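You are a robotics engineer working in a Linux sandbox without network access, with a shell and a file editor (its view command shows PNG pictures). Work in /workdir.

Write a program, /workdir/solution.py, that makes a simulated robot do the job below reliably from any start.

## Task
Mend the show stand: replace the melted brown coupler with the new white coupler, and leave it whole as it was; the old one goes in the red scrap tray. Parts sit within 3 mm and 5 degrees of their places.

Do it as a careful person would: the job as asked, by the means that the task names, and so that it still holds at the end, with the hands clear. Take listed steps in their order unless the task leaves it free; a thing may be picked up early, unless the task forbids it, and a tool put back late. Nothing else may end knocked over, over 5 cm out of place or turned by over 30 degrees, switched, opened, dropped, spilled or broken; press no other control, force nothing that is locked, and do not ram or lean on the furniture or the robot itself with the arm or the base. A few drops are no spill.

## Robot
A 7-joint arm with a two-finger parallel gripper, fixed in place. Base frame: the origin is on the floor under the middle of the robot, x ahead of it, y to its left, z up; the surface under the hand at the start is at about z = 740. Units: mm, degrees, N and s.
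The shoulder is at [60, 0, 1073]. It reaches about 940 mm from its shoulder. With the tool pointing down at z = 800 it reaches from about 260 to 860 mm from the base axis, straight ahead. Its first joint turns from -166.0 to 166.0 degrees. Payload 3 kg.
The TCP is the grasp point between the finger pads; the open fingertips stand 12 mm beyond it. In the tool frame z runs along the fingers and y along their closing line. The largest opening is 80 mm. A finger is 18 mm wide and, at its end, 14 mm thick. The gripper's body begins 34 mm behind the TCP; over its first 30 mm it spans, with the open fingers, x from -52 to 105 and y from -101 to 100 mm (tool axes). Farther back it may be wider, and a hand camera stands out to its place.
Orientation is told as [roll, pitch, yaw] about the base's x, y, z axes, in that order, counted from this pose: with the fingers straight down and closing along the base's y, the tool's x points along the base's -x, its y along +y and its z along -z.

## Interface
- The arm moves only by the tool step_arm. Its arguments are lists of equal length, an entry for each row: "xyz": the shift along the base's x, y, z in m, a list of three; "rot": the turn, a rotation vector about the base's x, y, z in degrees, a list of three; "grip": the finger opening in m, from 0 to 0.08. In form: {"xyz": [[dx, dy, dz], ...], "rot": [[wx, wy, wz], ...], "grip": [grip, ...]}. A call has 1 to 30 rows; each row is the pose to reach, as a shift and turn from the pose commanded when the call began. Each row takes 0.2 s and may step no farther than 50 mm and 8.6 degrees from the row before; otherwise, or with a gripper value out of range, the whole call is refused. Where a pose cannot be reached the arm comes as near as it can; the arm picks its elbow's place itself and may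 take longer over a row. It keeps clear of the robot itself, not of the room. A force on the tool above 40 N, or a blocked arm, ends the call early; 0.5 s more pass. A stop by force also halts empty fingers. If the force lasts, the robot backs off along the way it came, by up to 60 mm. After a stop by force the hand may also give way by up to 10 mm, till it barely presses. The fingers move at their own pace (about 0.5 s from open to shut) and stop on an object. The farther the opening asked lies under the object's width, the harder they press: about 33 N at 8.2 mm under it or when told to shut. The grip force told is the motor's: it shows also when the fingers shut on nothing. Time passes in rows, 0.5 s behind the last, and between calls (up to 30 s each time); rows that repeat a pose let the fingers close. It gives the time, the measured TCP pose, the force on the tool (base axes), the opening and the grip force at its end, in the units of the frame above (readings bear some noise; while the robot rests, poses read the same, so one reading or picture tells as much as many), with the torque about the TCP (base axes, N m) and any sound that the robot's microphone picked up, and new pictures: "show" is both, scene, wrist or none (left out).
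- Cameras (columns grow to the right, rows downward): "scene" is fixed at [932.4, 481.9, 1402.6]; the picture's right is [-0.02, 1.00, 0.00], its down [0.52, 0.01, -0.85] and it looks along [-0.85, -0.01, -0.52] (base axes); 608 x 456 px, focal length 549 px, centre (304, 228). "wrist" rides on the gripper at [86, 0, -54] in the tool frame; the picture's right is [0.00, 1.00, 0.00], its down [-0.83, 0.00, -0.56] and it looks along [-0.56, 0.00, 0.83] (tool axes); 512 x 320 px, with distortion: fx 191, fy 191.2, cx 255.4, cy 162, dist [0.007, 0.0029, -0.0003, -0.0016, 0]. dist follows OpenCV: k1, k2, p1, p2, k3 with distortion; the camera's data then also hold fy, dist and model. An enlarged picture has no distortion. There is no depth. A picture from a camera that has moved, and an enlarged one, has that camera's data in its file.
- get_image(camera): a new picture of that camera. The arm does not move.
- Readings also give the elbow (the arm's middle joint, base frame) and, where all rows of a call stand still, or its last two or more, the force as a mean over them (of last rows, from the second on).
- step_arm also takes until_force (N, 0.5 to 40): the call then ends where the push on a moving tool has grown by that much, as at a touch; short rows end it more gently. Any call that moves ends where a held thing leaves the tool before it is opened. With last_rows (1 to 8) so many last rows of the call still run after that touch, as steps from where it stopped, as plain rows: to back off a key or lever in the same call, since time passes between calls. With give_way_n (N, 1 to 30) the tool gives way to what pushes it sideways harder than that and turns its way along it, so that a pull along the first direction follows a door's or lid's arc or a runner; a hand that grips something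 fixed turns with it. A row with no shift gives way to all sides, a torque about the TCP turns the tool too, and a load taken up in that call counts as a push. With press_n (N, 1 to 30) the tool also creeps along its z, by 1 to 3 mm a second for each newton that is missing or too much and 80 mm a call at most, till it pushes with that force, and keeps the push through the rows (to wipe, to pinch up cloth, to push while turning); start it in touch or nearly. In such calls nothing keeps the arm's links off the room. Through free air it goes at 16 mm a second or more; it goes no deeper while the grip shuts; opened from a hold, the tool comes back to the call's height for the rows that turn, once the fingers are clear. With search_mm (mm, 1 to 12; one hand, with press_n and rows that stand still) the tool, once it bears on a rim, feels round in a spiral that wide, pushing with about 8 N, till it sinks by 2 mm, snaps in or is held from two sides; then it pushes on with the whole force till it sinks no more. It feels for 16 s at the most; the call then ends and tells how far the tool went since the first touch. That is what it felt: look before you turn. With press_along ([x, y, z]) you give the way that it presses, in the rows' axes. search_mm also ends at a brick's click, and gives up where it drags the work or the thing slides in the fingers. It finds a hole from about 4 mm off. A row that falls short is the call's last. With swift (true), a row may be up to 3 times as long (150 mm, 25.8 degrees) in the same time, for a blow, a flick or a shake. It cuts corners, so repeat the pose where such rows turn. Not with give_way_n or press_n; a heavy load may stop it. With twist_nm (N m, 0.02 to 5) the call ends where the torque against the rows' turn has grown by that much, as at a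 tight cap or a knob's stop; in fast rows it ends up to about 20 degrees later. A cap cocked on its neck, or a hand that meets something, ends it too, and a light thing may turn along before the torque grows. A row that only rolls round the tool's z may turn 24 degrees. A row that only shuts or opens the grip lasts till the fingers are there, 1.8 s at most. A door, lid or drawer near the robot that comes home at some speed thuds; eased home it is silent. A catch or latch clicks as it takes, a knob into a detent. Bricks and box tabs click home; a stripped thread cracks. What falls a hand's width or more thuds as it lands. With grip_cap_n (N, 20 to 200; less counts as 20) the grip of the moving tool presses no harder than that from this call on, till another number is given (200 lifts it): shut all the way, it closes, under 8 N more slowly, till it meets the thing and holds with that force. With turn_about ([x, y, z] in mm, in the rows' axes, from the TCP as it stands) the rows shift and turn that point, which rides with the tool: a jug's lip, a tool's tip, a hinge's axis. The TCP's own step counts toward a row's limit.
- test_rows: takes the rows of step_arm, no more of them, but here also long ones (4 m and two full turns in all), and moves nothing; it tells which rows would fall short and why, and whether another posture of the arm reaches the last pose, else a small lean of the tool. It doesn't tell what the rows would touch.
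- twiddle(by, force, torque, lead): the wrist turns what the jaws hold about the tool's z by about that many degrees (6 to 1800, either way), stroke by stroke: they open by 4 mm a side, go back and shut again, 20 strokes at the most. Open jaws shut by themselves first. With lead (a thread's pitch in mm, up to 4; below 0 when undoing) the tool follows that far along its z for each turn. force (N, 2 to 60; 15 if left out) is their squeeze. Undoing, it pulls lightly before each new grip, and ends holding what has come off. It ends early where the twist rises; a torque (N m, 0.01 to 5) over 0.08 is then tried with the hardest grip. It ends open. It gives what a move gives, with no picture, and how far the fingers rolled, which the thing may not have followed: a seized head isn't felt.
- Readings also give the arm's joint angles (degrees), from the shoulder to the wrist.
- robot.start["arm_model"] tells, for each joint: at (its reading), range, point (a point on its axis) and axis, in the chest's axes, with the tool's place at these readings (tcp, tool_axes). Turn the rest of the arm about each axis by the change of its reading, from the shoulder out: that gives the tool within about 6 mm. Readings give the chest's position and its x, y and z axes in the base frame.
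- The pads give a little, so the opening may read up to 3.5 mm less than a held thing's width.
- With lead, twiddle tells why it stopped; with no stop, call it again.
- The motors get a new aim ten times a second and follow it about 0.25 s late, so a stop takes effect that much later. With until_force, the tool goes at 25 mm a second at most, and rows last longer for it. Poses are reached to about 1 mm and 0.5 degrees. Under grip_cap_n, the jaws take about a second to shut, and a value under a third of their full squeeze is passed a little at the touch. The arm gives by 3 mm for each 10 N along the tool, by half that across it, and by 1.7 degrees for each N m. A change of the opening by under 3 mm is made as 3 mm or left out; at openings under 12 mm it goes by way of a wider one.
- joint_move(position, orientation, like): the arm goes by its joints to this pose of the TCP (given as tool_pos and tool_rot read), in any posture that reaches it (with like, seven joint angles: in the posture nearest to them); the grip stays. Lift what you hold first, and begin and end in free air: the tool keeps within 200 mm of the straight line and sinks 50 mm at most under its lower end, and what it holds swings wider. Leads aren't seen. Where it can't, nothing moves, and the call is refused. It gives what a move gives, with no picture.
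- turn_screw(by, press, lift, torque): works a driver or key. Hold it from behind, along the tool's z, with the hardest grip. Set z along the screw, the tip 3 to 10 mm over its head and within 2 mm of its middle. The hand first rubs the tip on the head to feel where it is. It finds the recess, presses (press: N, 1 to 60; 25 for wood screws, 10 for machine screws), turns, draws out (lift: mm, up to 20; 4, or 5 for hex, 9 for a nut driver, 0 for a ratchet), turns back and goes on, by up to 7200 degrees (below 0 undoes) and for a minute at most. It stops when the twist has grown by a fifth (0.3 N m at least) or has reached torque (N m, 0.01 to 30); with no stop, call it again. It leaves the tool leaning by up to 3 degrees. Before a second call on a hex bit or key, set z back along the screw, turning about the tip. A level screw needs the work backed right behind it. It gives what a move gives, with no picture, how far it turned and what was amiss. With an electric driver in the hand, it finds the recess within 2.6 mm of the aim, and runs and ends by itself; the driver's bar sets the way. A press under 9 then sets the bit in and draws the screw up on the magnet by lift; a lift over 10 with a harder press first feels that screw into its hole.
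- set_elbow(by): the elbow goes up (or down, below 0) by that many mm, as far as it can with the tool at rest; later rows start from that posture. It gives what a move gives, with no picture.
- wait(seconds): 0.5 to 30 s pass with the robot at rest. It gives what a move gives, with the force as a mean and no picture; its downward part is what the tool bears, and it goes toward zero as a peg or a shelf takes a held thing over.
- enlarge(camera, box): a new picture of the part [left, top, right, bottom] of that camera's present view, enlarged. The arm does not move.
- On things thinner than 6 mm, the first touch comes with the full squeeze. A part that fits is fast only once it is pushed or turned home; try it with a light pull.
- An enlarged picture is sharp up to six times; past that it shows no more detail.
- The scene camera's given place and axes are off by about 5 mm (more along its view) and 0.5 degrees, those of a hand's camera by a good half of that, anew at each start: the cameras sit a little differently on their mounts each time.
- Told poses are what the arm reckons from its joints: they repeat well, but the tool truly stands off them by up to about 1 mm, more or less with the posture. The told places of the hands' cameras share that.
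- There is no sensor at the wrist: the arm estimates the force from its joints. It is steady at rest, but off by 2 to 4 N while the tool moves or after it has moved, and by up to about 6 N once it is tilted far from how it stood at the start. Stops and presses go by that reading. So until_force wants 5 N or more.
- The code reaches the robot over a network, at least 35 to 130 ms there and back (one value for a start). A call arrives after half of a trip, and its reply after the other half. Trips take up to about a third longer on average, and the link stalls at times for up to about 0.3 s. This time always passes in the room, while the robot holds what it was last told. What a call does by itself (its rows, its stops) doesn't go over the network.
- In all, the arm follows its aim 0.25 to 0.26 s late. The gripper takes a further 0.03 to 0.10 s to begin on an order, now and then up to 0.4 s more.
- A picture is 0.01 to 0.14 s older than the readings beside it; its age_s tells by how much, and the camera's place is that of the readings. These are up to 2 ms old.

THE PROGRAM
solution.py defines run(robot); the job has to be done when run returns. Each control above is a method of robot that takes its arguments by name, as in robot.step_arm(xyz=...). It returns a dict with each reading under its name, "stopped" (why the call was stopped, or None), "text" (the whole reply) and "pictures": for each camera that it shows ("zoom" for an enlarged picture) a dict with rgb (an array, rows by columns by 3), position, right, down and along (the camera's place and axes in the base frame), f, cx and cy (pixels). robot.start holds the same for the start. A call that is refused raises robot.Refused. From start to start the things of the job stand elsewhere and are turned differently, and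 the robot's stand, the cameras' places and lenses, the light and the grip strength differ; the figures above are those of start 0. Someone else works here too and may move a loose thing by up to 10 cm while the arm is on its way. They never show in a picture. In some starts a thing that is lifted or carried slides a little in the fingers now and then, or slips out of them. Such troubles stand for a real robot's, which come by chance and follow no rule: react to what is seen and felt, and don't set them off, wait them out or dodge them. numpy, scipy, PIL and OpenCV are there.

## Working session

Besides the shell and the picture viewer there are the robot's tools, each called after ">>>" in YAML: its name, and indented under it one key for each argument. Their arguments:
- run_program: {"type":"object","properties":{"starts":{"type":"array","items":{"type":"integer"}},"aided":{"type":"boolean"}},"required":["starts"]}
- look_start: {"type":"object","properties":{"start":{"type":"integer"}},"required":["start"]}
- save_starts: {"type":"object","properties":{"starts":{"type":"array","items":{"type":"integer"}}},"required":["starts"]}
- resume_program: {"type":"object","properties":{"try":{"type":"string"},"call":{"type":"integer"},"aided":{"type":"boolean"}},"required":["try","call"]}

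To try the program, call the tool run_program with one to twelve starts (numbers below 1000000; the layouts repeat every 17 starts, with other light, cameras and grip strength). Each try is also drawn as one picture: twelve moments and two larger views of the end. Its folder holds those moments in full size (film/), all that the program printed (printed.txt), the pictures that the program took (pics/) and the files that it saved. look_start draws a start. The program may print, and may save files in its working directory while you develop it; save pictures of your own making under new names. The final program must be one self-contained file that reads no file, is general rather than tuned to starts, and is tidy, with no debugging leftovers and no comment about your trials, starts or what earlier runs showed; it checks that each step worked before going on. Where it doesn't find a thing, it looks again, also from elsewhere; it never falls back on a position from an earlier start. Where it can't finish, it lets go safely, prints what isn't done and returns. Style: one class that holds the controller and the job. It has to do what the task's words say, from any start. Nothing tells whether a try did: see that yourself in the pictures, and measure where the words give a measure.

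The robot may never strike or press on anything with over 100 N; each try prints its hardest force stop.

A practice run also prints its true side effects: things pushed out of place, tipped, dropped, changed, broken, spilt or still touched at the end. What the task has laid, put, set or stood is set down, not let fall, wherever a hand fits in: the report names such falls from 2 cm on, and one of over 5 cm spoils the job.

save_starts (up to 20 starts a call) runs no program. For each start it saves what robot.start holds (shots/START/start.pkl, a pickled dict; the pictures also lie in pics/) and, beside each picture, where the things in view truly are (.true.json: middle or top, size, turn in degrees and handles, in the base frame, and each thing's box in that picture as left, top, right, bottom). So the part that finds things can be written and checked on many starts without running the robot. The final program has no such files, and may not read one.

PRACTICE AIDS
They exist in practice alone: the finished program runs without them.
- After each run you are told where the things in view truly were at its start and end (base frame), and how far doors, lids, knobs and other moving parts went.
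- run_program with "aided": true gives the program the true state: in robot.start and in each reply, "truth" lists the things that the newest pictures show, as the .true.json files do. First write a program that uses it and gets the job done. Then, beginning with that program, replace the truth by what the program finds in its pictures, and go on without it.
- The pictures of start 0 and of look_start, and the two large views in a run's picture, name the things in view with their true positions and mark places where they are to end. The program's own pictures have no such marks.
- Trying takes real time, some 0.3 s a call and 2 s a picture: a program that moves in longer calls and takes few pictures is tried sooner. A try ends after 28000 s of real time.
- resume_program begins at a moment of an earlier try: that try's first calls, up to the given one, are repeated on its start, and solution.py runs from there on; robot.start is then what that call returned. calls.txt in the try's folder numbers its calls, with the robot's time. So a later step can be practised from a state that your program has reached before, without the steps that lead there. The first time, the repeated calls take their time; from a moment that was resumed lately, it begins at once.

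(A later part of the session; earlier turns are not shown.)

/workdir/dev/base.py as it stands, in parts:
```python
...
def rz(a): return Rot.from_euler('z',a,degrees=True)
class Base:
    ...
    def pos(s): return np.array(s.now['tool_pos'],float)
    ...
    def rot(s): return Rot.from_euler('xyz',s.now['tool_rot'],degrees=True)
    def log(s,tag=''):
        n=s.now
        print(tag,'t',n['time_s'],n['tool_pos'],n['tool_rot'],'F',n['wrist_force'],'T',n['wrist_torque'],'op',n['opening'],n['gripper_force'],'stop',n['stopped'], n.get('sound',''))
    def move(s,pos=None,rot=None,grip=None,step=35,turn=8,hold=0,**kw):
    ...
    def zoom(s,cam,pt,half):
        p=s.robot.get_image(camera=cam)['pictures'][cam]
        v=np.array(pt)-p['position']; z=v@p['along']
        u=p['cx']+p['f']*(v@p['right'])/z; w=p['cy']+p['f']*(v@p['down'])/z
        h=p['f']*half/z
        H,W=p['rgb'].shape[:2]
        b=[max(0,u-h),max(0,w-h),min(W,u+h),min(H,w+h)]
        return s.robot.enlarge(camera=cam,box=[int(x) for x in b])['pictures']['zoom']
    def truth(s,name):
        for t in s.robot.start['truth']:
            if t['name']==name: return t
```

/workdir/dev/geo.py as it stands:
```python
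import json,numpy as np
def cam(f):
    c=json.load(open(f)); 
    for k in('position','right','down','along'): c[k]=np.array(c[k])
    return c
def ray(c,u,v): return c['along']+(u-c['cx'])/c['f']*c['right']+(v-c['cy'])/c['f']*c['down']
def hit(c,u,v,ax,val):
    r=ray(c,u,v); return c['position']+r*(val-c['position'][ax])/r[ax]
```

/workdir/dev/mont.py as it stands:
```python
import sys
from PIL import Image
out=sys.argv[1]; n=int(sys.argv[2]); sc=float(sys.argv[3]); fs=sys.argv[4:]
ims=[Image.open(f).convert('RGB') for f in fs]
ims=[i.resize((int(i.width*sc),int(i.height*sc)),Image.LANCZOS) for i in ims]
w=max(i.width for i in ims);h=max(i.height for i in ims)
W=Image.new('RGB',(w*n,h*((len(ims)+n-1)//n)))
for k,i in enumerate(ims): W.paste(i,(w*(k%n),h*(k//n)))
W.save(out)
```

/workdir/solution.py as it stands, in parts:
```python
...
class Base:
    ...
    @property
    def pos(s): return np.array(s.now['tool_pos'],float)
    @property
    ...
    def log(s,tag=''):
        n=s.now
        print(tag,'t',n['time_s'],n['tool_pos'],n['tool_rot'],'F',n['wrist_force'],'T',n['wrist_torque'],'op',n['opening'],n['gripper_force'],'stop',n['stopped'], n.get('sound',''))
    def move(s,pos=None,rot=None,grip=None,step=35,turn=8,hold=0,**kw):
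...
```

```bash
cd /workdir; cut -c1-250 runs/006_start7/printed.txt | head -16; ls runs/006_start7/film;  python3 dev/mont.py dev/m.png 2 0.8 $(ls runs/006_start7/pics/*zoom*.png | head -2) $(ls runs/006_start7/pics/*wrist.png | head -3|tail -2)
```

```text
 t 52.3 [244.8, 712.0, 829.3] [-0.1, -0.1, 90.0] F [0.8, 1.0, -0.5] T [-0.12, 0.05, -0.01] op 27.3 32.0 stop None 
 t 53.4 [244.6, 711.9, 765.2] [-0.1, -0.1, 90.0] F [0.6, -0.1, -0.4] T [-0.04, 0.08, -0.11] op 27.3 32.2 stop None 
down t 54.7 [245.2, 712.4, 756.2] [0.0, -0.1, 90.0] F [-0.4, 0.5, -0.4] T [-0.18, -0.09, -0.1] op 27.3 32.6 stop stopped in row 1: the force on the tool changed by as much as was asked; the commanded pose now lies on the row's line, as far along as t
stopped in row 1: the force on the tool changed by as much as was asked; the commanded pose now lies on the row's line, as far along as the tool got
 t 55.6 [244.9, 712.4, 756.3] [0.2, 0.1, 90.0] F [-0.8, 0.3, -0.5] T [-0.19, -0.08, -0.15] op 40.3 0.0 stop None 
 t 56.9 [245.8, 711.6, 850.2] [0.1, -0.1, 90.0] F [0.4, 0.1, -0.4] T [-0.03, -0.06, -0.22] op 40.3 0.0 stop None 
 t 58.1 [318.5, 665.2, 799.2] [0.2, -0.1, 90.1] F [0.4, 1.1, -0.6] T [-0.1, 0.03, -0.08] op 40.3 0.0 stop None 
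 t 60.4 [320.8, 604.6, 800.4] [-0.5, 0.1, 150.2] F [-0.8, 0.7, -0.6] T [-0.18, -0.04, -0.02] op 45.4 0.1 stop None 
 t 62.5 [320.1, 604.8, 753.3] [0.4, 0.1, 150.0] F [-0.5, 0.8, -0.1] T [-0.15, -0.13, -0.05] op 45.4 0.1 stop None 
 t 63.6 [320.3, 604.8, 753.4] [0.3, 0.1, 150.0] F [-0.6, 0.6, 0.1] T [-0.18, -0.16, -0.1] op 0.0 23.2 stop None 
 t 64.7 [319.6, 604.6, 850.3] [0.1, 0.1, 149.9] F [-0.1, 1.1, -1.2] T [-0.15, -0.01, -0.06] op 0.0 23.4 stop None 
 t 66.9 [60.2, 691.0, 849.6] [-0.2, 0.2, 89.6] F [0.5, 0.8, 0.2] T [-0.28, -0.04, -0.02] op 0.0 23.6 stop None 
 t 68.4 [60.0, 690.1, 814.6] [0.0, 0.0, 89.9] F [-0.7, 0.8, 0.2] T [-0.31, -0.29, -0.07] op 0.0 23.4 stop None 
touch t 70.0 [60.0, 690.0, 808.0] [0.0, 0.0, 89.9] F [-0.5, -1.1, 2.1] T [-0.14, -0.12, 0.01] op 0.0 23.5 stop stopped in row 1: the force on the tool changed by as much as was asked; the commanded pose now lies on the row's line, as far along as the
press t 72.6 [60.0, 690.0, 808.0] [-0.1, -0.2, 89.9] F [0.1, -13.1, 27.8] T [-0.31, -0.11, 0.01] op 0.0 23.3 stop None 
time_s: 72.6
00_34s.png
01_39s.png
02_45s.png
03_56s.png
04_62s.png
05_67s.png
06_73s.png
07_78s.png
08_84s.png
09_96s.png
10_101s.png
11_105s.png
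```

View /workdir/dev/m.png

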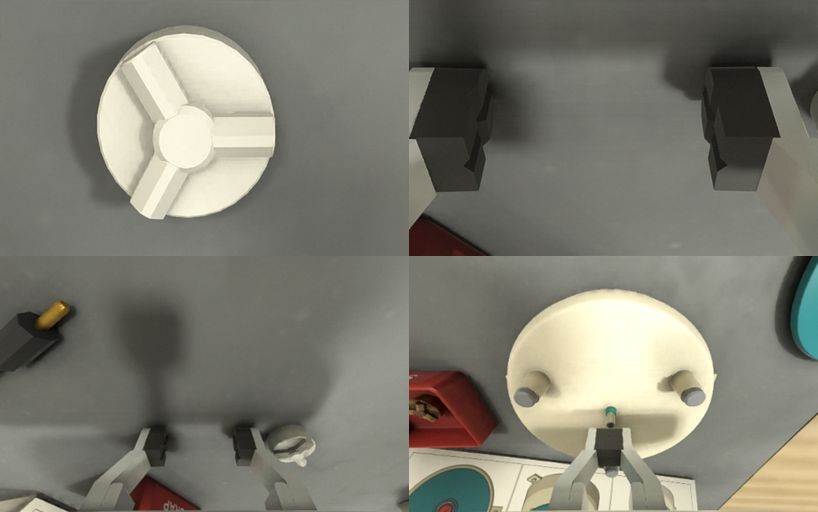

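```bash
cd /workdir; cat dev/base.py > solution.py; cat >> solution.py <<'E'
def run(robot):
    s=Base(robot); s.grip=0
    def tr(name,cam='scene'):
        for t in robot.get_image(camera=cam)['truth']:
            if name in t['name']: print('   ',name,t.get('centre',t.get('top')),t['yaw'],t.get('tilt')); return t
    x,y=60,690
    R=rz(90)
    s.move([245,712,830],R); tr('tray')
    s.move([245,712,765],R); tr('tray')
    s.move([245,712,750],R,until_force=6); tr('tray')
    s.move(grip=40); tr('tray')
    s.move([245,712,850],R); tr('tray')
    s.move([320,605+60,800],R); tr('tray'); tr('white','wrist')
    s.move([320,605,800],R,45); tr('white','wrist')
    s.move([320,605,780],R,45); tr('white','wrist')
    s.move([320,605,770],R,45); t=tr('white','wrist')
    c=t['centre'][:2]; R2=rz(90+(t['yaw']+60)%120-60)
    s.move([*c,800],R2,45)
    s.move([*c,753.5],R2,45,step=15); s.move([*c,753.5],R2,45); s.log(); tr('white','wrist')
    s.zoom('wrist',[*c,750],25)
    s.move(grip=0); s.log()
    s.move([*c,850],R2); tr('tray')
    s.move([x,y,850],R)
    s.move([x,y,815],R); s.move([x,y,815],R); s.log(); tr('white','wrist')
    s.zoom('wrist',[x,y,805],25)
    s.move([x,y,790],R,until_force=6); s.log('touch'); tr('white','wrist')
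    s.now=robot.step_arm(xyz=[[0,0,0]]*10,rot=[[0,0,0]]*10,grip=[0]*10,press_n=15); s.log('press'); tr('white','wrist')
    s.now=robot.step_arm(xyz=[[0,0,0]]*10,rot=[[0,0,0]]*10,grip=[0]*10,press_n=30); s.log('press'); tr('white','wrist')
    s.move(grip=45); s.log()
    s.move([x,y,820],R); s.move([x,y,820],R); s.log()
    s.zoom('wrist',[x,y,795],25)
    tr('white','wrist')
E
```

```text
(no output)
```

>>> resume_program:
  try: "005_start7"
  call: 62
  aided: true

```text
start 7: the program ran to its end; ended at 82 s after 46 calls; force stops 0; side effects: none; picture: runs/007_start7/film.png
truly, at the start (base frame, mm): new white coupler middle [320.0, 605.0, 747.0], turned 180.0 degrees; teal platter middle [60.0, 690.0, 814.0], turned 0.0 degrees; model lighthouse middle [60.0, 690.0, 866.0], turned 0.0 degrees; scrap tray top [245.0, 712.0, 744.0], turned 0.0 degrees
truly, at the end (base frame, mm): new white coupler middle [60.0, 690.0, 794.0], turned -120.0 degrees; teal platter middle [-140.0, 590.0, 757.0], turned 0.0 degrees; model lighthouse middle [100.0, 461.0, 784.0], turned 0.0 degrees; melted brown coupler middle [240.0, 714.0, 751.0], turned -4.0 degrees; scrap tray top [242.0, 712.0, 744.0], turned 0.0 degrees; red scrap tray middle [242.0, 712.0, 755.0], turned 0.0 degrees; show stand leaflet middle [147.0, 928.0, 873.0], turned -14.0 degrees; black plug middle [414.0, 633.0, 746.0], turned 0.0 degrees; black lead middle [435.0, 745.0, 743.0]; black plug middle [456.0, 633.0, 746.0], turned 0.0 degrees; yellow plug middle [499.0, 633.0, 746.0], turned 0.0 degrees
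    tray [245.0, 712.0, 744.0] 0.0 None
    tray [245.0, 712.0, 744.0] 0.0 None
    tray [245.0, 713.0, 744.0] 0.0 None
    tray [242.0, 712.0, 744.0] 0.0 None
    tray [242.0, 712.0, 744.0] 0.0 None
    tray [242.0, 712.0, 744.0] 0.0 None
    white [287.0, 558.0, 747.0] -171.0 0
    white [285.0, 555.0, 747.0] -171.0 0
    white [285.0, 555.0, 747.0] -171.0 0
    white [285.0, 555.0, 747.0] -171.0 0
 t 65.2 [284.9, 555.0, 754.0] [0.1, 0.0, 39.0] F [0.3, 0.3, 0.7] T [-0.12, 0.01, 0.0] op 45.4 0.0 stop None 
    white [285.0, 555.0, 747.0] -171.0 0
 t 66.3 [285.0, 555.0, 753.6] [0.1, 0.0, 39.0] F [0.1, -0.2, 0.7] T [0.07, -0.03, -0.04] op 27.2 32.4 stop None 
    tray [242.0, 712.0, 744.0] 0.0 None
 t 71.5 [60.3, 690.2, 814.0] [-0.2, 0.0, 89.9] F [-0.6, 1.0, -0.3] T [-0.21, -0.05, -0.01] op 27.2 32.0 stop None 
    white [61.0, 690.0, 808.0] -120.0 0
touch t 72.9 [60.2, 690.1, 808.2] [-0.2, 0.0, 89.9] F [-1.5, 0.4, -1.1] T [-0.11, -0.33, -0.23] op 27.2 31.9 stop stopped in row 1: the force on the tool changed by as much as was asked; the commanded pose now lies on the row's line, as far along as the tool got 
    white [61.0, 690.0, 802.0] -120.0 0
press t 75.5 [59.6, 690.7, 800.4] [-0.2, -0.2, 89.9] F [-1.5, -5.3, 15.3] T [-0.01, -0.15, 0.02] op 27.2 32.0 stop None 
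    white [60.0, 690.0, 795.0] -120.0 0
press t 78.1 [59.6, 691.5, 796.6] [0.1, -0.6, 89.9] F [-2.9, -8.1, 27.2] T [-0.26, -0.33, -0.07] op 27.2 31.8 stop None 
    white [60.0, 690.0, 794.0] -120.0 0
 t 79.8 [59.6, 691.4, 796.4] [0.1, -0.6, 89.9] F [-1.0, 0.3, 1.0] T [-0.06, -0.3, -0.11] op 45.2 0.0 stop None 
 t 81.3 [59.9, 689.6, 820.0] [0.2, 0.1, 90.4] F [-1.0, 0.9, -0.4] T [-0.13, -0.09, -0.22] op 45.2 0.2 stop None 
    white [60.0, 690.0, 794.0] -120.0 0
```

```bash
cd /workdir; cat dev/base.py > solution.py; cat >> solution.py <<'E'
def run(robot):
    s=Base(robot)
    c=np.array(s.truth('teal platter')['centre']); x,y=c[:2]
    w=s.truth('new white coupler')['centre']
    R=rz(90)
    s.move([x,y,1000],R,60)
    # settle statistics
    p0=s.pos.copy(); cmd=np.zeros(3); rng=np.random.default_rng(0); E=[]
    for size in (30,30,30,5,5,5,1,1,1,1,.4,.4,.4,.4):
        d=rng.normal(size=3); d*=size/np.linalg.norm(d); cmd+=d
        s.now=robot.step_arm(xyz=[list(d/1000)],rot=[[0,0,0]],grip=[.06]); e1=s.pos-p0-cmd; r1=s.now['tool_rot']
        s.now=robot.wait(seconds=1.5); print(size,np.round(e1,1),r1,np.round(s.pos-p0-cmd,1),s.now['tool_rot'])
    s.move([x,y,880],R,60,step=20); s.move(grip=0)
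    s.move([x,y,910],R,step=10)
    L=np.array([x-100,y-200])
    s.move([*L,910],R); s.move([*L,806],R); s.move([*L,792],R,until_force=6); s.move(grip=60); s.move([*L,900],R)
    s.move([x,y,900],R,70)
    s.move([x,y,824],R,70,step=20); s.move(grip=0)
    s.move([x,y,880],R,step=10)
    s.move([x+100,y-100,1050],rz(0))
    s.move([500,480,1200],Rot.from_euler('y',-100,degrees=True)); s.log()
    z=s.rot.apply([0,0,-1])
    s.zoom('scene',s.pos+z*25,28)
    s.move([500,480,1200],Rot.from_euler('y',-75,degrees=True)); s.log()
    z=s.rot.apply([0,0,-1])
    s.zoom('scene',s.pos+z*25,28)
    s.move([x+100,y-100,1050],rz(0)); s.move([x,y,900],R); s.move([x,y,835],R); s.move([x,y,815],R,until_force=6); s.log(); s.move(grip=70); s.move([x,y,900],R)
    s.move([w[0],w[1],900],R,45); s.move([w[0],w[1],780],R,45)
    w=[t for t in robot.get_image(camera='wrist')['truth'] if 'white' in t['name']][0]['centre']
    s.move([w[0],w[1],780],R,45);s.move([w[0],w[1],754],R,45); s.move(grip=0); s.log()
    s.move([w[0],w[1],1050],rz(0))
    s.move([500,480,1200],Rot.from_euler('y',-90,degrees=True)); s.log()
    z=s.rot.apply([0,0,-1])
    s.zoom('scene',s.pos+z*10,22)
E
```

```text
(no output)
```

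>>> run_program:
  starts: [0]
  aided: true

```text
start 0: the program ran to its end; ended at 101 s after 64 calls; force stops 0; side effects: show coupler is still touched; picture: runs/008_start0/film.png
truly, at the start (base frame, mm): new white coupler middle [242.0, 380.0, 747.0], turned 79.0 degrees; teal platter middle [110.0, 590.0, 814.0], turned 0.0 degrees; model lighthouse middle [110.0, 590.0, 866.0], turned 0.0 degrees; scrap tray top [328.0, 573.0, 744.0], turned -99.0 degrees; red scrap tray middle [328.0, 573.0, 755.0], turned -99.0 degrees; black plug middle [464.0, 533.0, 746.0], turned 0.0 degrees
truly, at the end (base frame, mm): new white coupler middle [506.0, 481.0, 1200.0], turned -91.0 degrees; teal platter middle [110.0, 590.0, 814.0], turned 0.0 degrees; model lighthouse middle [35.0, 391.0, 784.0], turned 5.0 degrees; scrap tray top [328.0, 573.0, 744.0], turned -99.0 degrees
30 [ 0.3 -1.  -0.3] [-0.1, -0.3, 90.0] [ 0.3 -1.  -0.4] [-0.1, -0.2, 90.0]
30 [ 0.4 -0.1  0.5] [-0.1, -0.1, 89.9] [ 0.3 -0.  -0. ] [-0.1, 0.0, 89.9]
30 [ 0.3 -0.3 -0.3] [0.0, 0.1, 90.0] [ 0.3 -0.5 -0.4] [-0.1, 0.0, 89.9]
5 [ 0.7 -0.4 -0.5] [-0.1, 0.0, 89.9] [ 0.4 -0.4 -0.4] [-0.1, 0.0, 89.9]
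5 [ 0.2  0.2 -0.1] [-0.1, 0.0, 89.9] [ 0.3  0.2 -0.1] [-0.1, 0.0, 89.9]
5 [ 0.4 -0.8 -0.3] [-0.1, 0.0, 89.9] [ 0.4 -0.7 -0.4] [-0.1, 0.0, 89.9]
1 [ 0.1 -0.3 -0.5] [-0.1, 0.0, 89.9] [ 0.1 -0.4 -0.4] [-0.1, 0.0, 89.9]
1 [ 0.4  0.2 -0.5] [-0.1, 0.0, 89.9] [ 0.3  0.2 -0.6] [-0.1, 0.0, 89.9]
1 [ 0.6  0.  -0. ] [-0.1, 0.0, 89.9] [ 0.5  0.  -0. ] [-0.1, 0.0, 89.9]
1 [ 0.2 -0.8 -0.2] [-0.1, 0.0, 89.9] [ 0.3 -0.7 -0.2] [-0.1, 0.0, 89.9]
0.4 [ 0.7 -0.7 -0.1] [-0.1, 0.0, 89.9] [ 0.7 -0.6 -0.1] [-0.1, 0.0, 89.9]
0.4 [ 0.4 -0.8 -0.3] [-0.1, 0.0, 89.9] [ 0.4 -0.8 -0.3] [-0.1, 0.0, 89.9]
0.4 [ 0.6 -0.7 -0.6] [-0.1, 0.0, 89.9] [ 0.6 -0.7 -0.6] [-0.1, 0.0, 89.9]
0.4 [ 0.4 -0.6 -0.9] [-0.1, 0.0, 89.9] [ 0.4 -0.6 -0.9] [-0.1, 0.0, 89.9]
 t 72.7 [492.7, 480.0, 1197.1] [176.2, -82.2, -176.4] F [-0.9, -3.6, -3.4] T [-0.19, -0.02, 0.59] op 39.9 32.6 stop None 
 t 74.2 [500.7, 479.6, 1199.9] [-0.6, -75.0, 1.0] F [-1.7, -2.2, -2.8] T [0.1, -0.16, 0.22] op 39.9 32.4 stop None 
 t 83.0 [110.4, 590.1, 823.5] [-0.1, 0.0, 90.0] F [-1.2, -1.2, 0.7] T [0.21, -0.08, 0.16] op 39.9 32.9 stop stopped in row 1: the force on the tool changed by as much as was asked; the commanded pose now lies on the row's line, as far along as the tool got 
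 t 92.1 [242.2, 379.4, 753.6] [0.4, 0.0, 90.0] F [-1.6, -0.1, 1.4] T [0.09, -0.2, 0.09] op 26.7 33.4 stop None 
 t 100.7 [500.6, 480.6, 1199.4] [109.9, -90.0, -109.7] F [-1.2, -2.6, -2.3] T [0.04, -0.29, 0.26] op 26.7 33.4 stop None
```

```bash
cd /workdir; python3 dev/mont.py dev/m.png 3 0.8 $(ls runs/008_start0/pics/*zoom*.png)
```

```text
(no output)
```

View /workdir/dev/m.png

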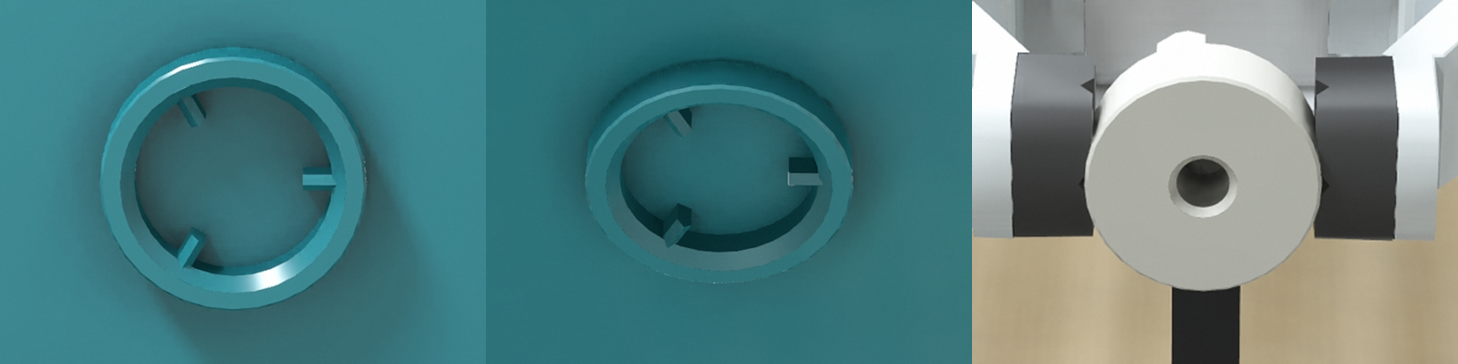

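```bash
cd /workdir
cat > dev/maps.py <<'E'
import pickle,json,numpy as np,cv2
tiles=[]
for s in [0,1,2,4,5,6,8,10,13,14,15,16]:
    d=pickle.load(open(f'shots/{s}/start.pkl','rb')); p=d['pictures']['scene']
    T={t['name']:t for t in json.load(open(f'shots/{s}/pics/000_scene.true.json'))['things']}
    c=np.array(T['teal platter']['centre'][:2])
    g=np.arange(-450,450,2.5); X,Y=np.meshgrid(c[0]+g,c[1]-g[40:])
    v=np.dstack([X,Y,X*0+740])-p['position']; z=v@p['along']
    im=cv2.remap(p['rgb'],(p['cx']+p['f']*(v@p['right'])/z).astype('f4'),(p['cy']+p['f']*(v@p['down'])/z).astype('f4'),cv2.INTER_LINEAR)
    for r in (300,500,700,850): cv2.circle(im,(int((60-c[0]+450)/2.5),int((c[1]+450)/2.5)-40),int(r/2.5),(255,255,0),1)
    cv2.circle(im,(180,140),34,(255,0,255),1); cv2.putText(im,str(s),(5,20),0,.7,(255,0,0),2)
    tiles.append(im)
W=np.vstack([np.hstack(tiles[i:i+4]) for i in range(0,12,4)]); cv2.imwrite('dev/m.png',W[...,::-1])
E
python3 dev/maps.py
```

```text
(no output)
```

View /workdir/dev/m.png

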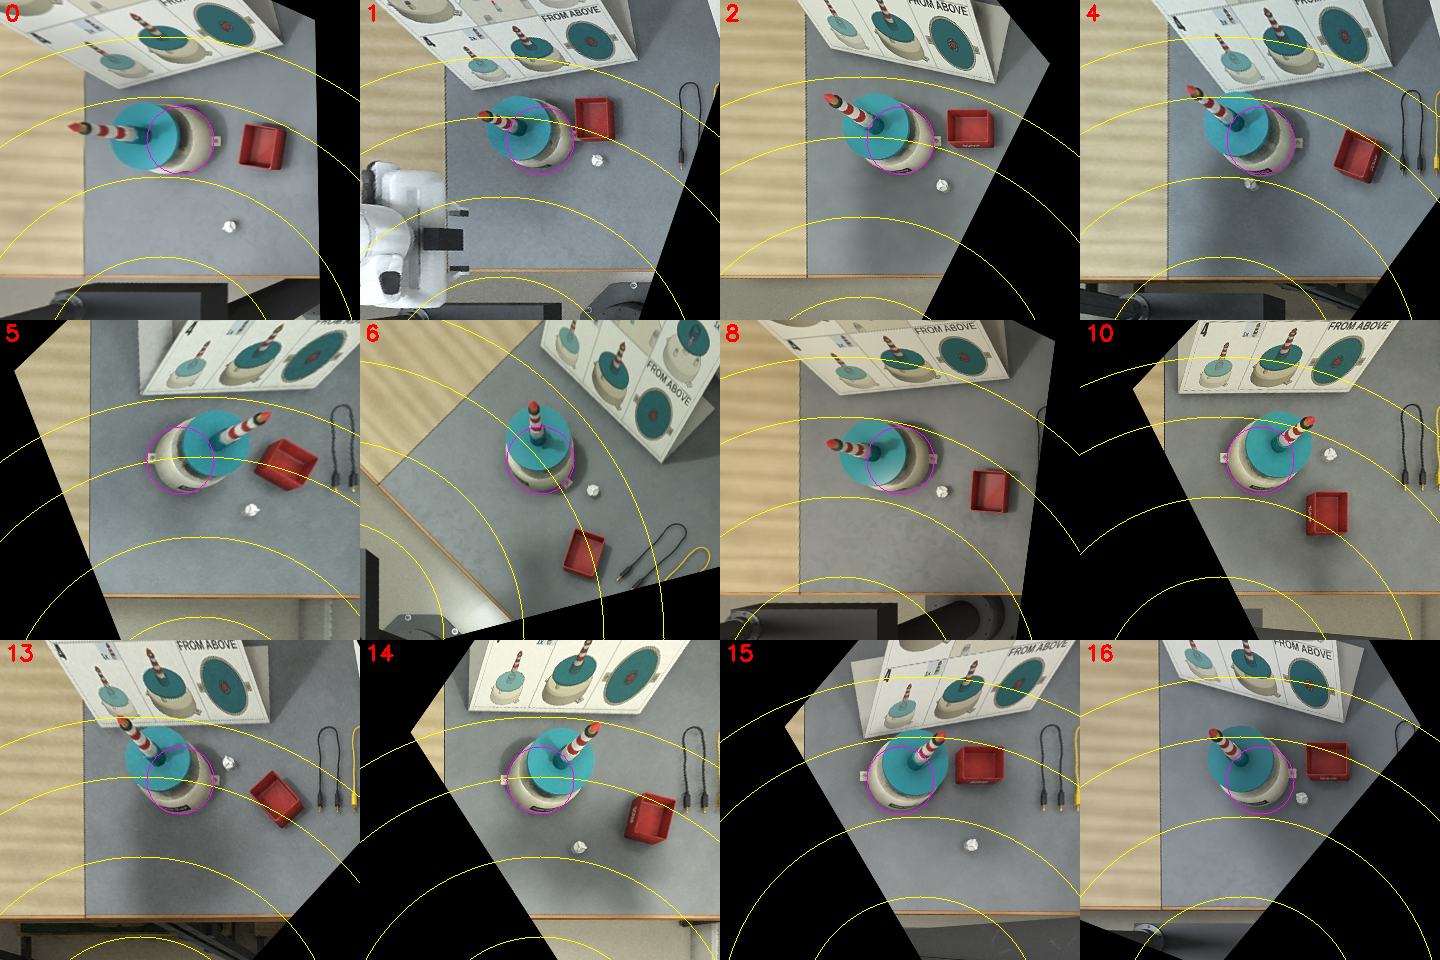

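```bash
cd /workdir; cat > dev/aided.py <<'E'
import numpy as np, cv2, pickle
from scipy.spatial.transform import Rotation as Rot
def rz(a): return Rot.from_euler('z',a,degrees=True)
class Lost(Exception): pass
class J:
    def __init__(s,robot):
        s.robot=robot; s.now=robot.start; s.grip=80; s.aim=s.pos; s.arot=s.rot; s.data=[]; s.held=None
    @property
    def pos(s): return np.array(s.now['tool_pos'],float)
    @property
    def rot(s): return Rot.from_euler('xyz',s.now['tool_rot'],degrees=True)
    def log(s,tag=''):
        n=s.now
        print(tag,n['time_s'],n['tool_pos'],n['tool_rot'],'F',n['wrist_force'],'op',n['opening'],n['gripper_force'],(n['stopped'] or '')[:150], {k:v for k,v in n.items() if 'sound' in k or 'hear' in k})
    def move(s,pos=None,yaw=None,grip=None,step=30,hold=0,**kw):
        if grip is not None: s.grip=grip
        d=np.zeros(3) if pos is None else np.array(pos,float)-s.aim
        w=np.zeros(3) if yaw is None else (rz(yaw)*s.arot.inv()).as_rotvec(degrees=True)
        n=int(max(1,np.ceil(np.linalg.norm(d)/step),np.ceil(np.linalg.norm(w)/8)))
        fr=[(i+1)/n for i in range(n)]+[1]*hold; f0=0
        while fr:
            part,fr=fr[:30],fr[30:]
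            s.now=s.robot.step_arm(xyz=[list((f-f0)*d/1000) for f in part],rot=[list((f-f0)*w) for f in part],grip=[s.grip/1000]*len(part),**kw)
            f0=part[-1]
            if s.now['stopped']: break
        if s.now['stopped'] or 'press_n' in kw: s.aim=s.pos; s.arot=s.rot
        else:
            s.aim=s.aim+d; s.aim+=.4*(s.pos-s.aim); s.arot=Rot.from_rotvec(w,degrees=True)*s.arot
            s.arot=Rot.from_rotvec(.4*(s.rot*s.arot.inv()).as_rotvec())*s.arot
        if s.now['stopped'] and 'until_force' not in kw: s.log('STOP'); print(s.now['text'][:400])
        if s.held and s.now['opening']<10:
            s.robot.wait(seconds=1.5); r=s.shot('lost',None); s.robot.get_image(camera='scene'); s.log('LOST '+s.held); raise Lost()
        return s.now['stopped']
    def shot(s,tag,pt,half=0):
        t=s.rot.as_matrix()@np.diag([-1.,1,-1])
        if pt is None: r=s.robot.get_image(camera='wrist'); p=r['pictures']['wrist']
        else:
            v=t.T@(np.array(pt)-s.pos)-[86,0,-54]; z=v@[-.563,0,.8265]
            u=255.4+191*v[1]/z; w=162+191*(v@[-.8265,0,-.563])/z; h=min(160,max(27,191*half/z*np.linalg.norm(v)/z))
            u=np.clip(u,1.6*h,512-1.6*h); w=np.clip(w,h,320-h)
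            r=s.robot.enlarge(camera='wrist',box=[int(u-1.6*h),int(w-h),int(u+1.6*h),int(w+h)]); p=r['pictures']['zoom']
        s.seen={t['name']:t for t in r.get('truth',[])}
        s.data.append(dict(tag=tag,pic=p,pos=s.pos,rot=s.now['tool_rot'],op=s.now['opening'],truth=s.seen,pt=pt))
    def find(s,name,guess,tag,half):
        s.shot(tag,guess,half)
        if name not in s.seen: s.shot(tag+'_wide',None)
        return s.seen[name]
    def inhand(s,tag,half,dz):
        t=s.find(s.held,s.pos+[0,0,dz],tag,half)
        print('  inhand',tag,np.round(rz(-s.now['tool_rot'][2]).apply(t['centre']-s.pos),1),'yaw',round(t['yaw']-s.now['tool_rot'][2]),'tilt',t['tilt'],'op',s.now['opening'],s.now['gripper_force'])
    def pick(s,name,key,c,dz,op,half,yawf,hover=60):
        c=np.array(c,float); yaw=s.Y
        s.move([*s.pos[:2],max(s.pos[2],940)]); s.move([*c[:2],940],yaw,op)
        for k in range(5):
            s.move([*c[:2],c[2]+dz+hover],yaw,op,hold=3)
            t=s.find(name,c,key+'_hover',half); c2=np.array(t['centre']); y2=yawf(t)
            moved=np.linalg.norm(c2-c)>2 or abs(y2-yaw)>2; 
            if np.linalg.norm(c2-c)>2: print('MOVED',name,c,c2,t['yaw'],'hover')
            c=c2; yaw=y2
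            if moved: continue
            s.move(c+[0,0,dz],yaw,step=15,hold=2)
            t=s.find(name,c,key+'_at',half); c2=np.array(t['centre'])
            if np.linalg.norm(c2-c)<=2: break
            print('MOVED',name,c,c2,t['yaw'],'at'); c=c2; s.move(s.pos+[0,0,hover])
        s.move(grip=0); s.held=name
    def put(s,p,op,back=0):
        s.move(np.array(p)+[0,0,10],step=20); s.move(np.array(p)-[0,0,8],until_force=6); s.log('put '+s.held); s.held=None
        if back: s.move(s.aim+[0,0,back])
        s.move(grip=op); s.move(s.aim+[0,0,60],step=20)
def job(s):
    T={t['name']:t for t in s.robot.start['truth']}
    c=np.array(T['teal platter']['centre']); x,y=c[:2]; by=T['teal platter']['yaw']; B=rz(by)
    s.Y=Y=np.degrees(np.arctan2(y,x-60)); n=rz(Y).apply([1,0,0])
    LH,PL,OLD,NEW='model lighthouse','teal platter','melted brown coupler','new white coupler'
    s.move([*(c-n*250)[:2],1100],Y,80,hold=2); s.shot('survey',None)
    for a,z,b in((-80,960,0),(80,960,0),(0,1040,0),(0,960,0),(0,860,90)):
        if b: s.move([*(c-n*b)[:2],960],Y+a)
        s.move([*(c-n*b)[:2],z],Y+a,hold=2); s.shot('cal',[x,y,810],85)
    s.move([*s.pos[:2],960])
    L=c+B.apply([60,-270,0]); 
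    if np.linalg.norm((L-T[NEW]['centre'])[:2])<170: L=c+B.apply([-170,0,0])
    P=c+B.apply([-130,-200,0]); tray=T['scrap tray']
    if np.linalg.norm((L-tray['top'])[:2])<190: L=c+B.apply([-170,0,0])
    s.pick(LH,'lh',[x,y,866],14,55,50,lambda t:Y); s.move([x,y,905],step=10); s.inhand('lh_hand',45,-14)
    s.move([*L[:2],905]); s.move([*L[:2],815]); s.inhand('lh_hand2',45,-14); s.put([*L[:2],798],55); s.shot('lh_left',[*L[:2],784],50)
    s.pick(PL,'pl',[x,y,814],10,70,85,lambda t:Y); s.move([x,y,850],step=8); s.inhand('pl_hand',60,-10)
    s.move([*P[:2],850]); s.move([*P[:2],785]); s.inhand('pl_hand2',60,-10); s.put([*P[:2],768],70); s.shot('pl_left',[*P[:2],757],85)
    s.move([*P[:2],940]); s.move([*(c+n*65)[:2],940],grip=45); s.move([*(c+n*65)[:2],850],hold=2); s.shot('old_top',[x,y,796],22)
    s.pick(OLD,'old',[x,y,794],-1,45,22,lambda t:Y); s.move([x,y,830],step=3); s.inhand('old_hand',22,0)
    s.move([x,y,860]); tp=np.array(tray['top']); s.move([*tp[:2],860],hold=2); t=s.find('scrap tray',tp,'tray',80)
    if np.linalg.norm(tp-t['top'])>2: print('MOVED tray',tp,t['top'])
    tp=np.array(t['top']); ty=(t['yaw']+90-Y+90)%180-90+Y; s.move([*tp[:2],860],ty); s.inhand('old_hand2',22,0); s.put([*tp[:2],756],38,1.5); s.shot('old_left',tp,60)
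    w=np.array(T[NEW]['centre']); s.move([*s.pos[:2],940]); s.move([*(w+n*65)[:2],940],Y,45); s.move([*(w+n*65)[:2],830],hold=2); t=s.find(NEW,w,'new_top',25)
    def yf(t):
        out=(np.array(t['centre'])-c)[:2]; want=np.degrees(np.arctan2(-out[1],-out[0])) if np.linalg.norm(out)<190 else Y
        return Y+(want-Y+180)%360-180
    s.pick(NEW,'new',t['centre'],7,45,22,yf); off=s.seen[NEW]['yaw']-s.now['tool_rot'][2]
    s.move([*s.pos[:2],770],step=10); s.inhand('new_hand',22,-6); s.move([*s.pos[:2],850]); my=(by-off-Y+60)%120-60+Y
    s.move([x,y,850],my); s.move([x,y,818],hold=2); s.inhand('new_hand2',30,-12)
    s.move([x,y,800],until_force=6); s.log('touch'); s.move(hold=10,press_n=18); s.log('press'); s.move(hold=5,press_n=28); s.log('press'); s.move(hold=6,press_n=2); s.log('unload'); s.held=None
    s.move(grip=45); s.move([x,y,830],step=15); s.move([x,y,830],hold=2); s.shot('new_on',[x,y,794],22)
    s.move(grip=0); s.move([x,y,805],until_force=6); s.log('tip'); s.move(hold=10,press_n=30); s.log('tip press'); s.move(hold=6,press_n=2); s.log('unload'); s.move([x,y,850],grip=0)
    s.pick(PL,'pl2',[*P[:2],757],11,70,85,lambda t:Y); s.move([*s.pos[:2],850],step=15); s.move([x,y,850]); s.inhand('pl_hand3',60,-10); s.put([x,y,824],70); s.shot('pl_on',[x,y,814],85)
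    s.pick(LH,'lh2',[*L[:2],784],14,55,50,lambda t:Y); s.move([*s.pos[:2],910],step=15); s.move([x,y,910]); s.inhand('lh_hand3',45,-14); s.put([x,y,880],55); s.move([x,y,960]); s.shot('end',[x,y,850],70)
def run(robot):
    s=J(robot)
    try: job(s)
    except Lost: print({k:(v.get('centre'),v.get('tilt')) for k,v in s.seen.items() if 'plug' not in k and 'lead' not in k})
    finally: pickle.dump(dict(data=s.data,start=robot.start),open('data.pkl','wb'))
E
cp dev/aided.py solution.py
```

```text
(no output)
```

>>> run_program:
  starts: [4]
  aided: true

```text
start 4: the program ran to its end; ended at 18 s after 25 calls; force stops 0; side effects: none; picture: runs/009_start4/film.png
truly, at the start (base frame, mm): new white coupler middle [137.0, 487.0, 747.0], turned -90.0 degrees; teal platter middle [160.0, 590.0, 814.0], turned 0.0 degrees; model lighthouse middle [160.0, 590.0, 866.0], turned 0.0 degrees; scrap tray top [410.0, 547.0, 744.0], turned 70.0 degrees
truly, at the end (base frame, mm): new white coupler middle [137.0, 487.0, 747.0], turned -90.0 degrees; teal platter middle [160.0, 590.0, 814.0], turned 0.0 degrees; model lighthouse middle [160.0, 590.0, 866.0], turned 0.0 degrees; scrap tray top [410.0, 547.0, 744.0], turned 70.0 degrees
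LOST model lighthouse 15.4 [-53.9, 367.1, 1089.9] [0.0, 0.1, 38.2] F [0.4, -2.3, -0.7] op 0.0 25.6  {}
{'new white coupler': ([137.0, 487.0, 747.0], 0), 'teal platter': ([160.0, 590.0, 814.0], 0), 'model lighthouse': ([160.0, 590.0, 866.0], 0), 'scrap tray': (None, None)}
```

```bash
cd /workdir; cat runs/009_start4/calls.txt | head -30 | tr '\n' ';'; python3 -c "
import pickle
d=pickle.load(open('runs/009_start4/data.pkl','rb'))
for e in d['data']: print(e['tag'],e['pos'],e['rot'])
"; ls runs/009_start4
```

```text
1 3.0 s step_arm;2 3.0 s get_image;3 3.8 s step_arm;4 3.9 s enlarge;5 4.6 s step_arm;6 4.7 s enlarge;7 5.5 s step_arm;8 5.5 s enlarge;9 6.3 s step_arm;10 6.4 s enlarge;11 7.2 s step_arm;12 7.9 s step_arm;13 8.0 s enlarge;14 9.2 s step_arm;15 10.2 s step_arm;16 11.3 s step_arm;17 12.1 s step_arm;18 12.2 s enlarge;19 12.9 s step_arm;20 13.0 s enlarge;21 14.6 s step_arm;22 15.4 s step_arm;23 17.4 s wait;24 17.5 s get_image;25 17.6 s get_image;survey [ -48.7  358.1 1117.5] [0.3, 0.0, 31.8]
cal [ -48.9  358.1 1117.6] [0.2, -0.1, 31.7]
cal [ -48.9  358.1 1117.6] [0.2, 0.0, 31.7]
cal [ -48.9  358.1 1117.6] [0.2, 0.0, 31.7]
cal [ -48.9  358.1 1117.6] [0.2, 0.0, 31.7]
cal [ -48.9  358.1 1117.6] [0.2, 0.0, 31.7]
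lh_hover [ -53.9  367.1 1089.9] [0.0, 0.1, 38.2]
lh_at [ -53.9  367.1 1089.9] [0.0, 0.1, 38.2]
lost [ -53.9  367.1 1089.9] [0.0, 0.1, 38.2]
calls.txt
data.pkl
film
film.png
pics
printed.txt
solution.py
```

View /workdir/runs/009_start4/film.png

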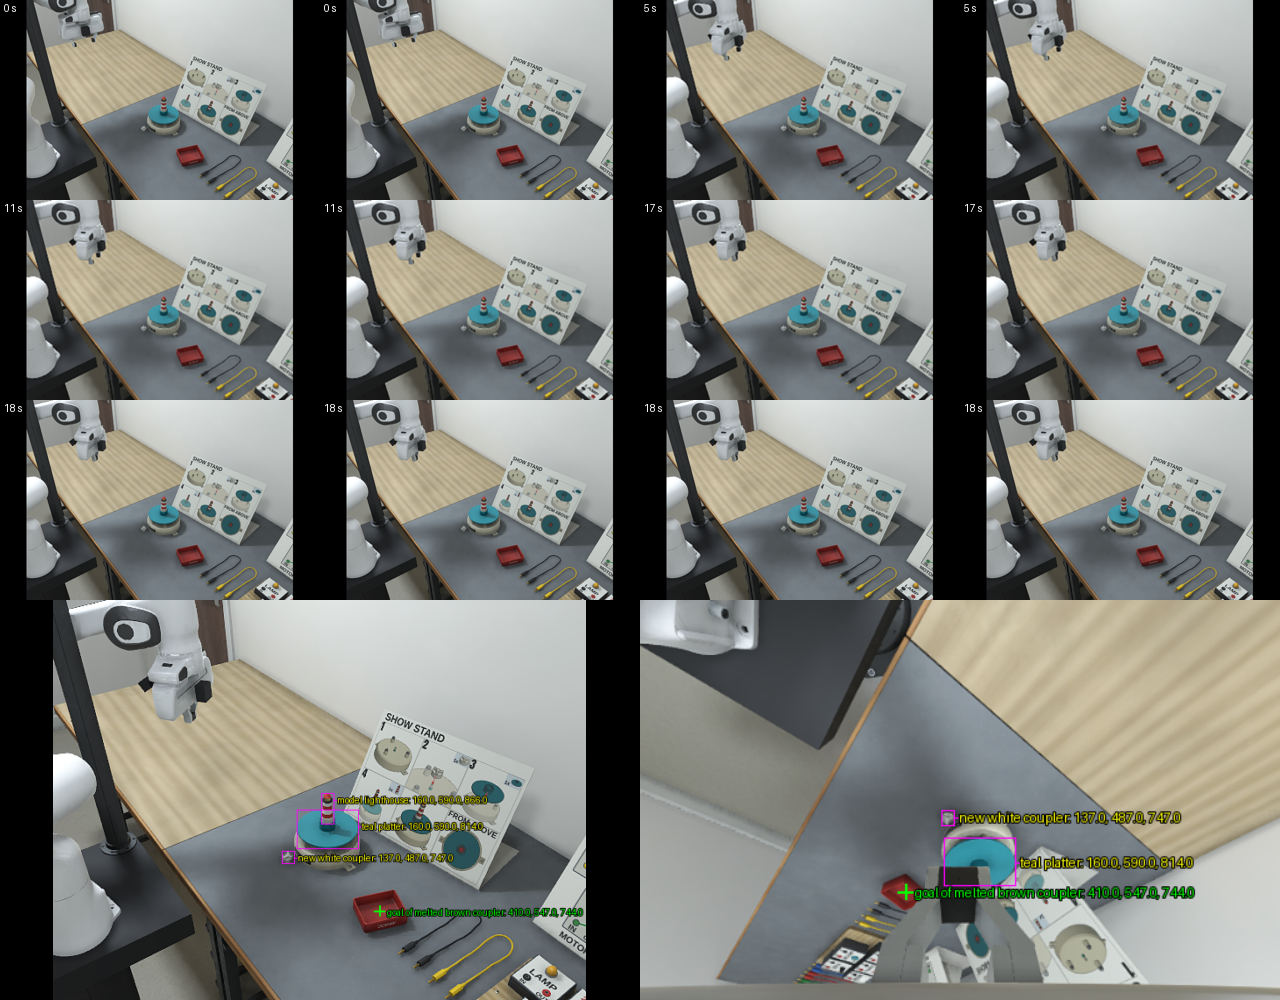

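```bash
cd /workdir; cat dev/aided.py > solution.py; cat >> solution.py <<'E'
def run(robot):
    s=J(robot)
    d=np.array([119,343,1100])-s.pos
    r=robot.test_rows(xyz=[list(d*k/12000) for k in range(1,13)],rot=[[0,0,80*k/12] for k in range(1,13)],grip=[.08]*12); print(r.keys(), r['text'])
    s.move([119,343,1100],80); print(s.now['text']); print(s.now.keys())
    try:
        s.now=robot.joint_move(position=[119,380,1100],orientation=[0,0,80],like=[80,-25,0,135,0,70,0]); print(s.now['text'])
    except robot.Refused as e: print('refused',e)
E
```

```text
(no output)
```

>>> run_program:
  starts: [4]

```text
start 4: the program ran to its end; ended at 3 s after 3 calls; force stops 0; side effects: none; picture: runs/010_start4/film.png
truly, at the start (base frame, mm): new white coupler middle [137.0, 487.0, 747.0], turned -90.0 degrees; teal platter middle [160.0, 590.0, 814.0], turned 0.0 degrees; model lighthouse middle [160.0, 590.0, 866.0], turned 0.0 degrees; scrap tray top [410.0, 547.0, 744.0], turned 70.0 degrees
truly, at the end (base frame, mm): new white coupler middle [137.0, 487.0, 747.0], turned -90.0 degrees; teal platter middle [160.0, 590.0, 814.0], turned 0.0 degrees; model lighthouse middle [160.0, 590.0, 866.0], turned 0.0 degrees; scrap tray top [410.0, 547.0, 744.0], turned 70.0 degrees
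dict_keys(['stopped', 'text', 'would fall short', 'pictures']) would fall short: row 5, 6, 7, 8, 9, 10, 11, 12 (row 5: the arm would meet the robot's body; short by 12.0 mm and 3.0 degrees; another posture of the arm reaches the last pose)
time_s: 2.7
tool_pos: [-55.6, 358.1, 1118.4]
tool_rot: [0.0, 0.0, 29.3]
wrist_force: [-0.8, 0.4, -0.6]
wrist_torque: [-0.22, 0.16, 0.11]
opening: 80.1
gripper_force: 0.1
joint angles: [29.8, -69.8, 53.4, 138.3, 49.4, 96.5, 33.0]
elbow: [-216.1, -80.8, 1228.1]
out of reach, approached as far as the arm can: row 5 (row 5: the arm would meet the robot's body; short by 24.0 mm and 7.0 degrees)
joints allow a turn about the tool's z of: [100.0, 0.0]
chest position: [0.2, 0.1, 1073.1]
chest axes: [[1.0, 0.0, 0.0], [0.0, 1.0, 0.0], [0.0, 0.0, 1.0]]
dict_keys(['stopped', 'text', 'time_s', 'tool_pos', 'tool_rot', 'wrist_force', 'wrist_torque', 'opening', 'gripper_force', 'joint angles', 'elbow', 'out of reach, approached as far as the arm can', "joints allow a turn about the tool's z of", 'chest position', 'chest axes', 'pictures'])
refused it found no way there; nothing moved
```

```bash
cd /workdir; cat runs/010_start4/printed.txt | head -30
```

```text
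dict_keys(['stopped', 'text', 'would fall short', 'pictures']) would fall short: row 5, 6, 7, 8, 9, 10, 11, 12 (row 5: the arm would meet the robot's body; short by 12.0 mm and 3.0 degrees; another posture of the arm reaches the last pose)
time_s: 2.7
tool_pos: [-55.6, 358.1, 1118.4]
tool_rot: [0.0, 0.0, 29.3]
wrist_force: [-0.8, 0.4, -0.6]
wrist_torque: [-0.22, 0.16, 0.11]
opening: 80.1
gripper_force: 0.1
joint angles: [29.8, -69.8, 53.4, 138.3, 49.4, 96.5, 33.0]
elbow: [-216.1, -80.8, 1228.1]
out of reach, approached as far as the arm can: row 5 (row 5: the arm would meet the robot's body; short by 24.0 mm and 7.0 degrees)
joints allow a turn about the tool's z of: [100.0, 0.0]
chest position: [0.2, 0.1, 1073.1]
chest axes: [[1.0, 0.0, 0.0], [0.0, 1.0, 0.0], [0.0, 0.0, 1.0]]
dict_keys(['stopped', 'text', 'time_s', 'tool_pos', 'tool_rot', 'wrist_force', 'wrist_torque', 'opening', 'gripper_force', 'joint angles', 'elbow', 'out of reach, approached as far as the arm can', "joints allow a turn about the tool's z of", 'chest position', 'chest axes', 'pictures'])
refused it found no way there; nothing moved
```

```bash
cd /workdir; python3 - <<'E'
s=open('dev/aided.py').read()
s=s.replace("""    s.move([*(c-n*250)[:2],1100],Y,80,hold=2); s.shot('survey',None)
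""","""    v=s.pos[:2]-[60,0]; s.move([*([60,0]+v/np.linalg.norm(v)*max(540,np.linalg.norm(v))),1100])
    s.move([*(c-n*60)[:2],1080],Y,80); j0=s.now['joint angles']; s.now=s.robot.set_elbow(by=200); print('elbow',j0,s.now['joint angles']); s.aim=s.pos; s.arot=s.rot
    s.move([*(c-n*60)[:2],1080],(Y,34),80,hold=2); s.shot('survey',None); print(s.now['joint angles'])
""")
s=s.replace("def rz(a): return Rot.from_euler('z',a,degrees=True)","def rz(a): return Rot.from_euler('ZY',a if isinstance(a,tuple) else (a,0),degrees=True)")
s=s.replace("            if s.now['stopped']: break\n","            if 'out of reach' in s.now['text']: print('SHORT',pos,yaw,s.now['text']); raise Lost()\n            if s.now['stopped']: break\n")
s=s.replace("s.held=None\n    @property","s.held=None; s.seen={}\n    @property")
open('dev/aided.py','w').write(s)
E
cp dev/aided.py solution.py
```

```text
(no output)
```

>>> run_program:
  starts: [4]
  aided: true

```text
start 4: the program ran to its end; ended at 5 s after 2 calls; force stops 0; side effects: none; picture: runs/011_start4/film.png
truly, at the start (base frame, mm): new white coupler middle [137.0, 487.0, 747.0], turned -90.0 degrees; teal platter middle [160.0, 590.0, 814.0], turned 0.0 degrees; model lighthouse middle [160.0, 590.0, 866.0], turned 0.0 degrees; scrap tray top [410.0, 547.0, 744.0], turned 70.0 degrees
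truly, at the end (base frame, mm): new white coupler middle [137.0, 487.0, 747.0], turned -90.0 degrees; teal platter middle [160.0, 590.0, 814.0], turned 0.0 degrees; model lighthouse middle [160.0, 590.0, 866.0], turned 0.0 degrees; scrap tray top [410.0, 547.0, 744.0], turned 70.0 degrees
SHORT [np.float64(149.97350619354782), np.float64(530.8436865419321), 1080] 80.38027220030115 time_s: 5.1
tool_pos: [-4.0, 503.0, 1088.4]
tool_rot: [0.2, 0.2, 46.4]
wrist_force: [-0.2, 1.1, 0.4]
wrist_torque: [-0.18, 0.18, 0.31]
opening: 80.1
gripper_force: 0.1
joint angles: [-7.6, -81.7, 65.0, 118.2, 70.2, 107.7, 2.9]
elbow: [-234.9, 115.0, 1153.0]
out of reach, approached as far as the arm can: row 8 (row 8: the arm would meet the robot's body; short by 14.0 mm and 3.0 degrees)
joints allow a turn about the tool's z of: [0.0, 0.0]
chest position: [0.2, 0.1, 1073.1]
chest axes: [[1.0, -0.0001, 0.0], [0.0001, 1.0, 0.0], [0.0, 0.0, 1.0]]
{}
```

```bash
cd /workdir; cut -c1-150 runs/011_start4/printed.txt | head -20
```

```text
SHORT [np.float64(149.97350619354782), np.float64(530.8436865419321), 1080] 80.38027220030115 time_s: 5.1
tool_pos: [-4.0, 503.0, 1088.4]
tool_rot: [0.2, 0.2, 46.4]
wrist_force: [-0.2, 1.1, 0.4]
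wrist_torque: [-0.18, 0.18, 0.31]
opening: 80.1
gripper_force: 0.1
joint angles: [-7.6, -81.7, 65.0, 118.2, 70.2, 107.7, 2.9]
elbow: [-234.9, 115.0, 1153.0]
out of reach, approached as far as the arm can: row 8 (row 8: the arm would meet the robot's body; short by 14.0 mm and 3.0 degrees)
joints allow a turn about the tool's z of: [0.0, 0.0]
chest position: [0.2, 0.1, 1073.1]
chest axes: [[1.0, -0.0001, 0.0], [0.0001, 1.0, 0.0], [0.0, 0.0, 1.0]]
{}
```

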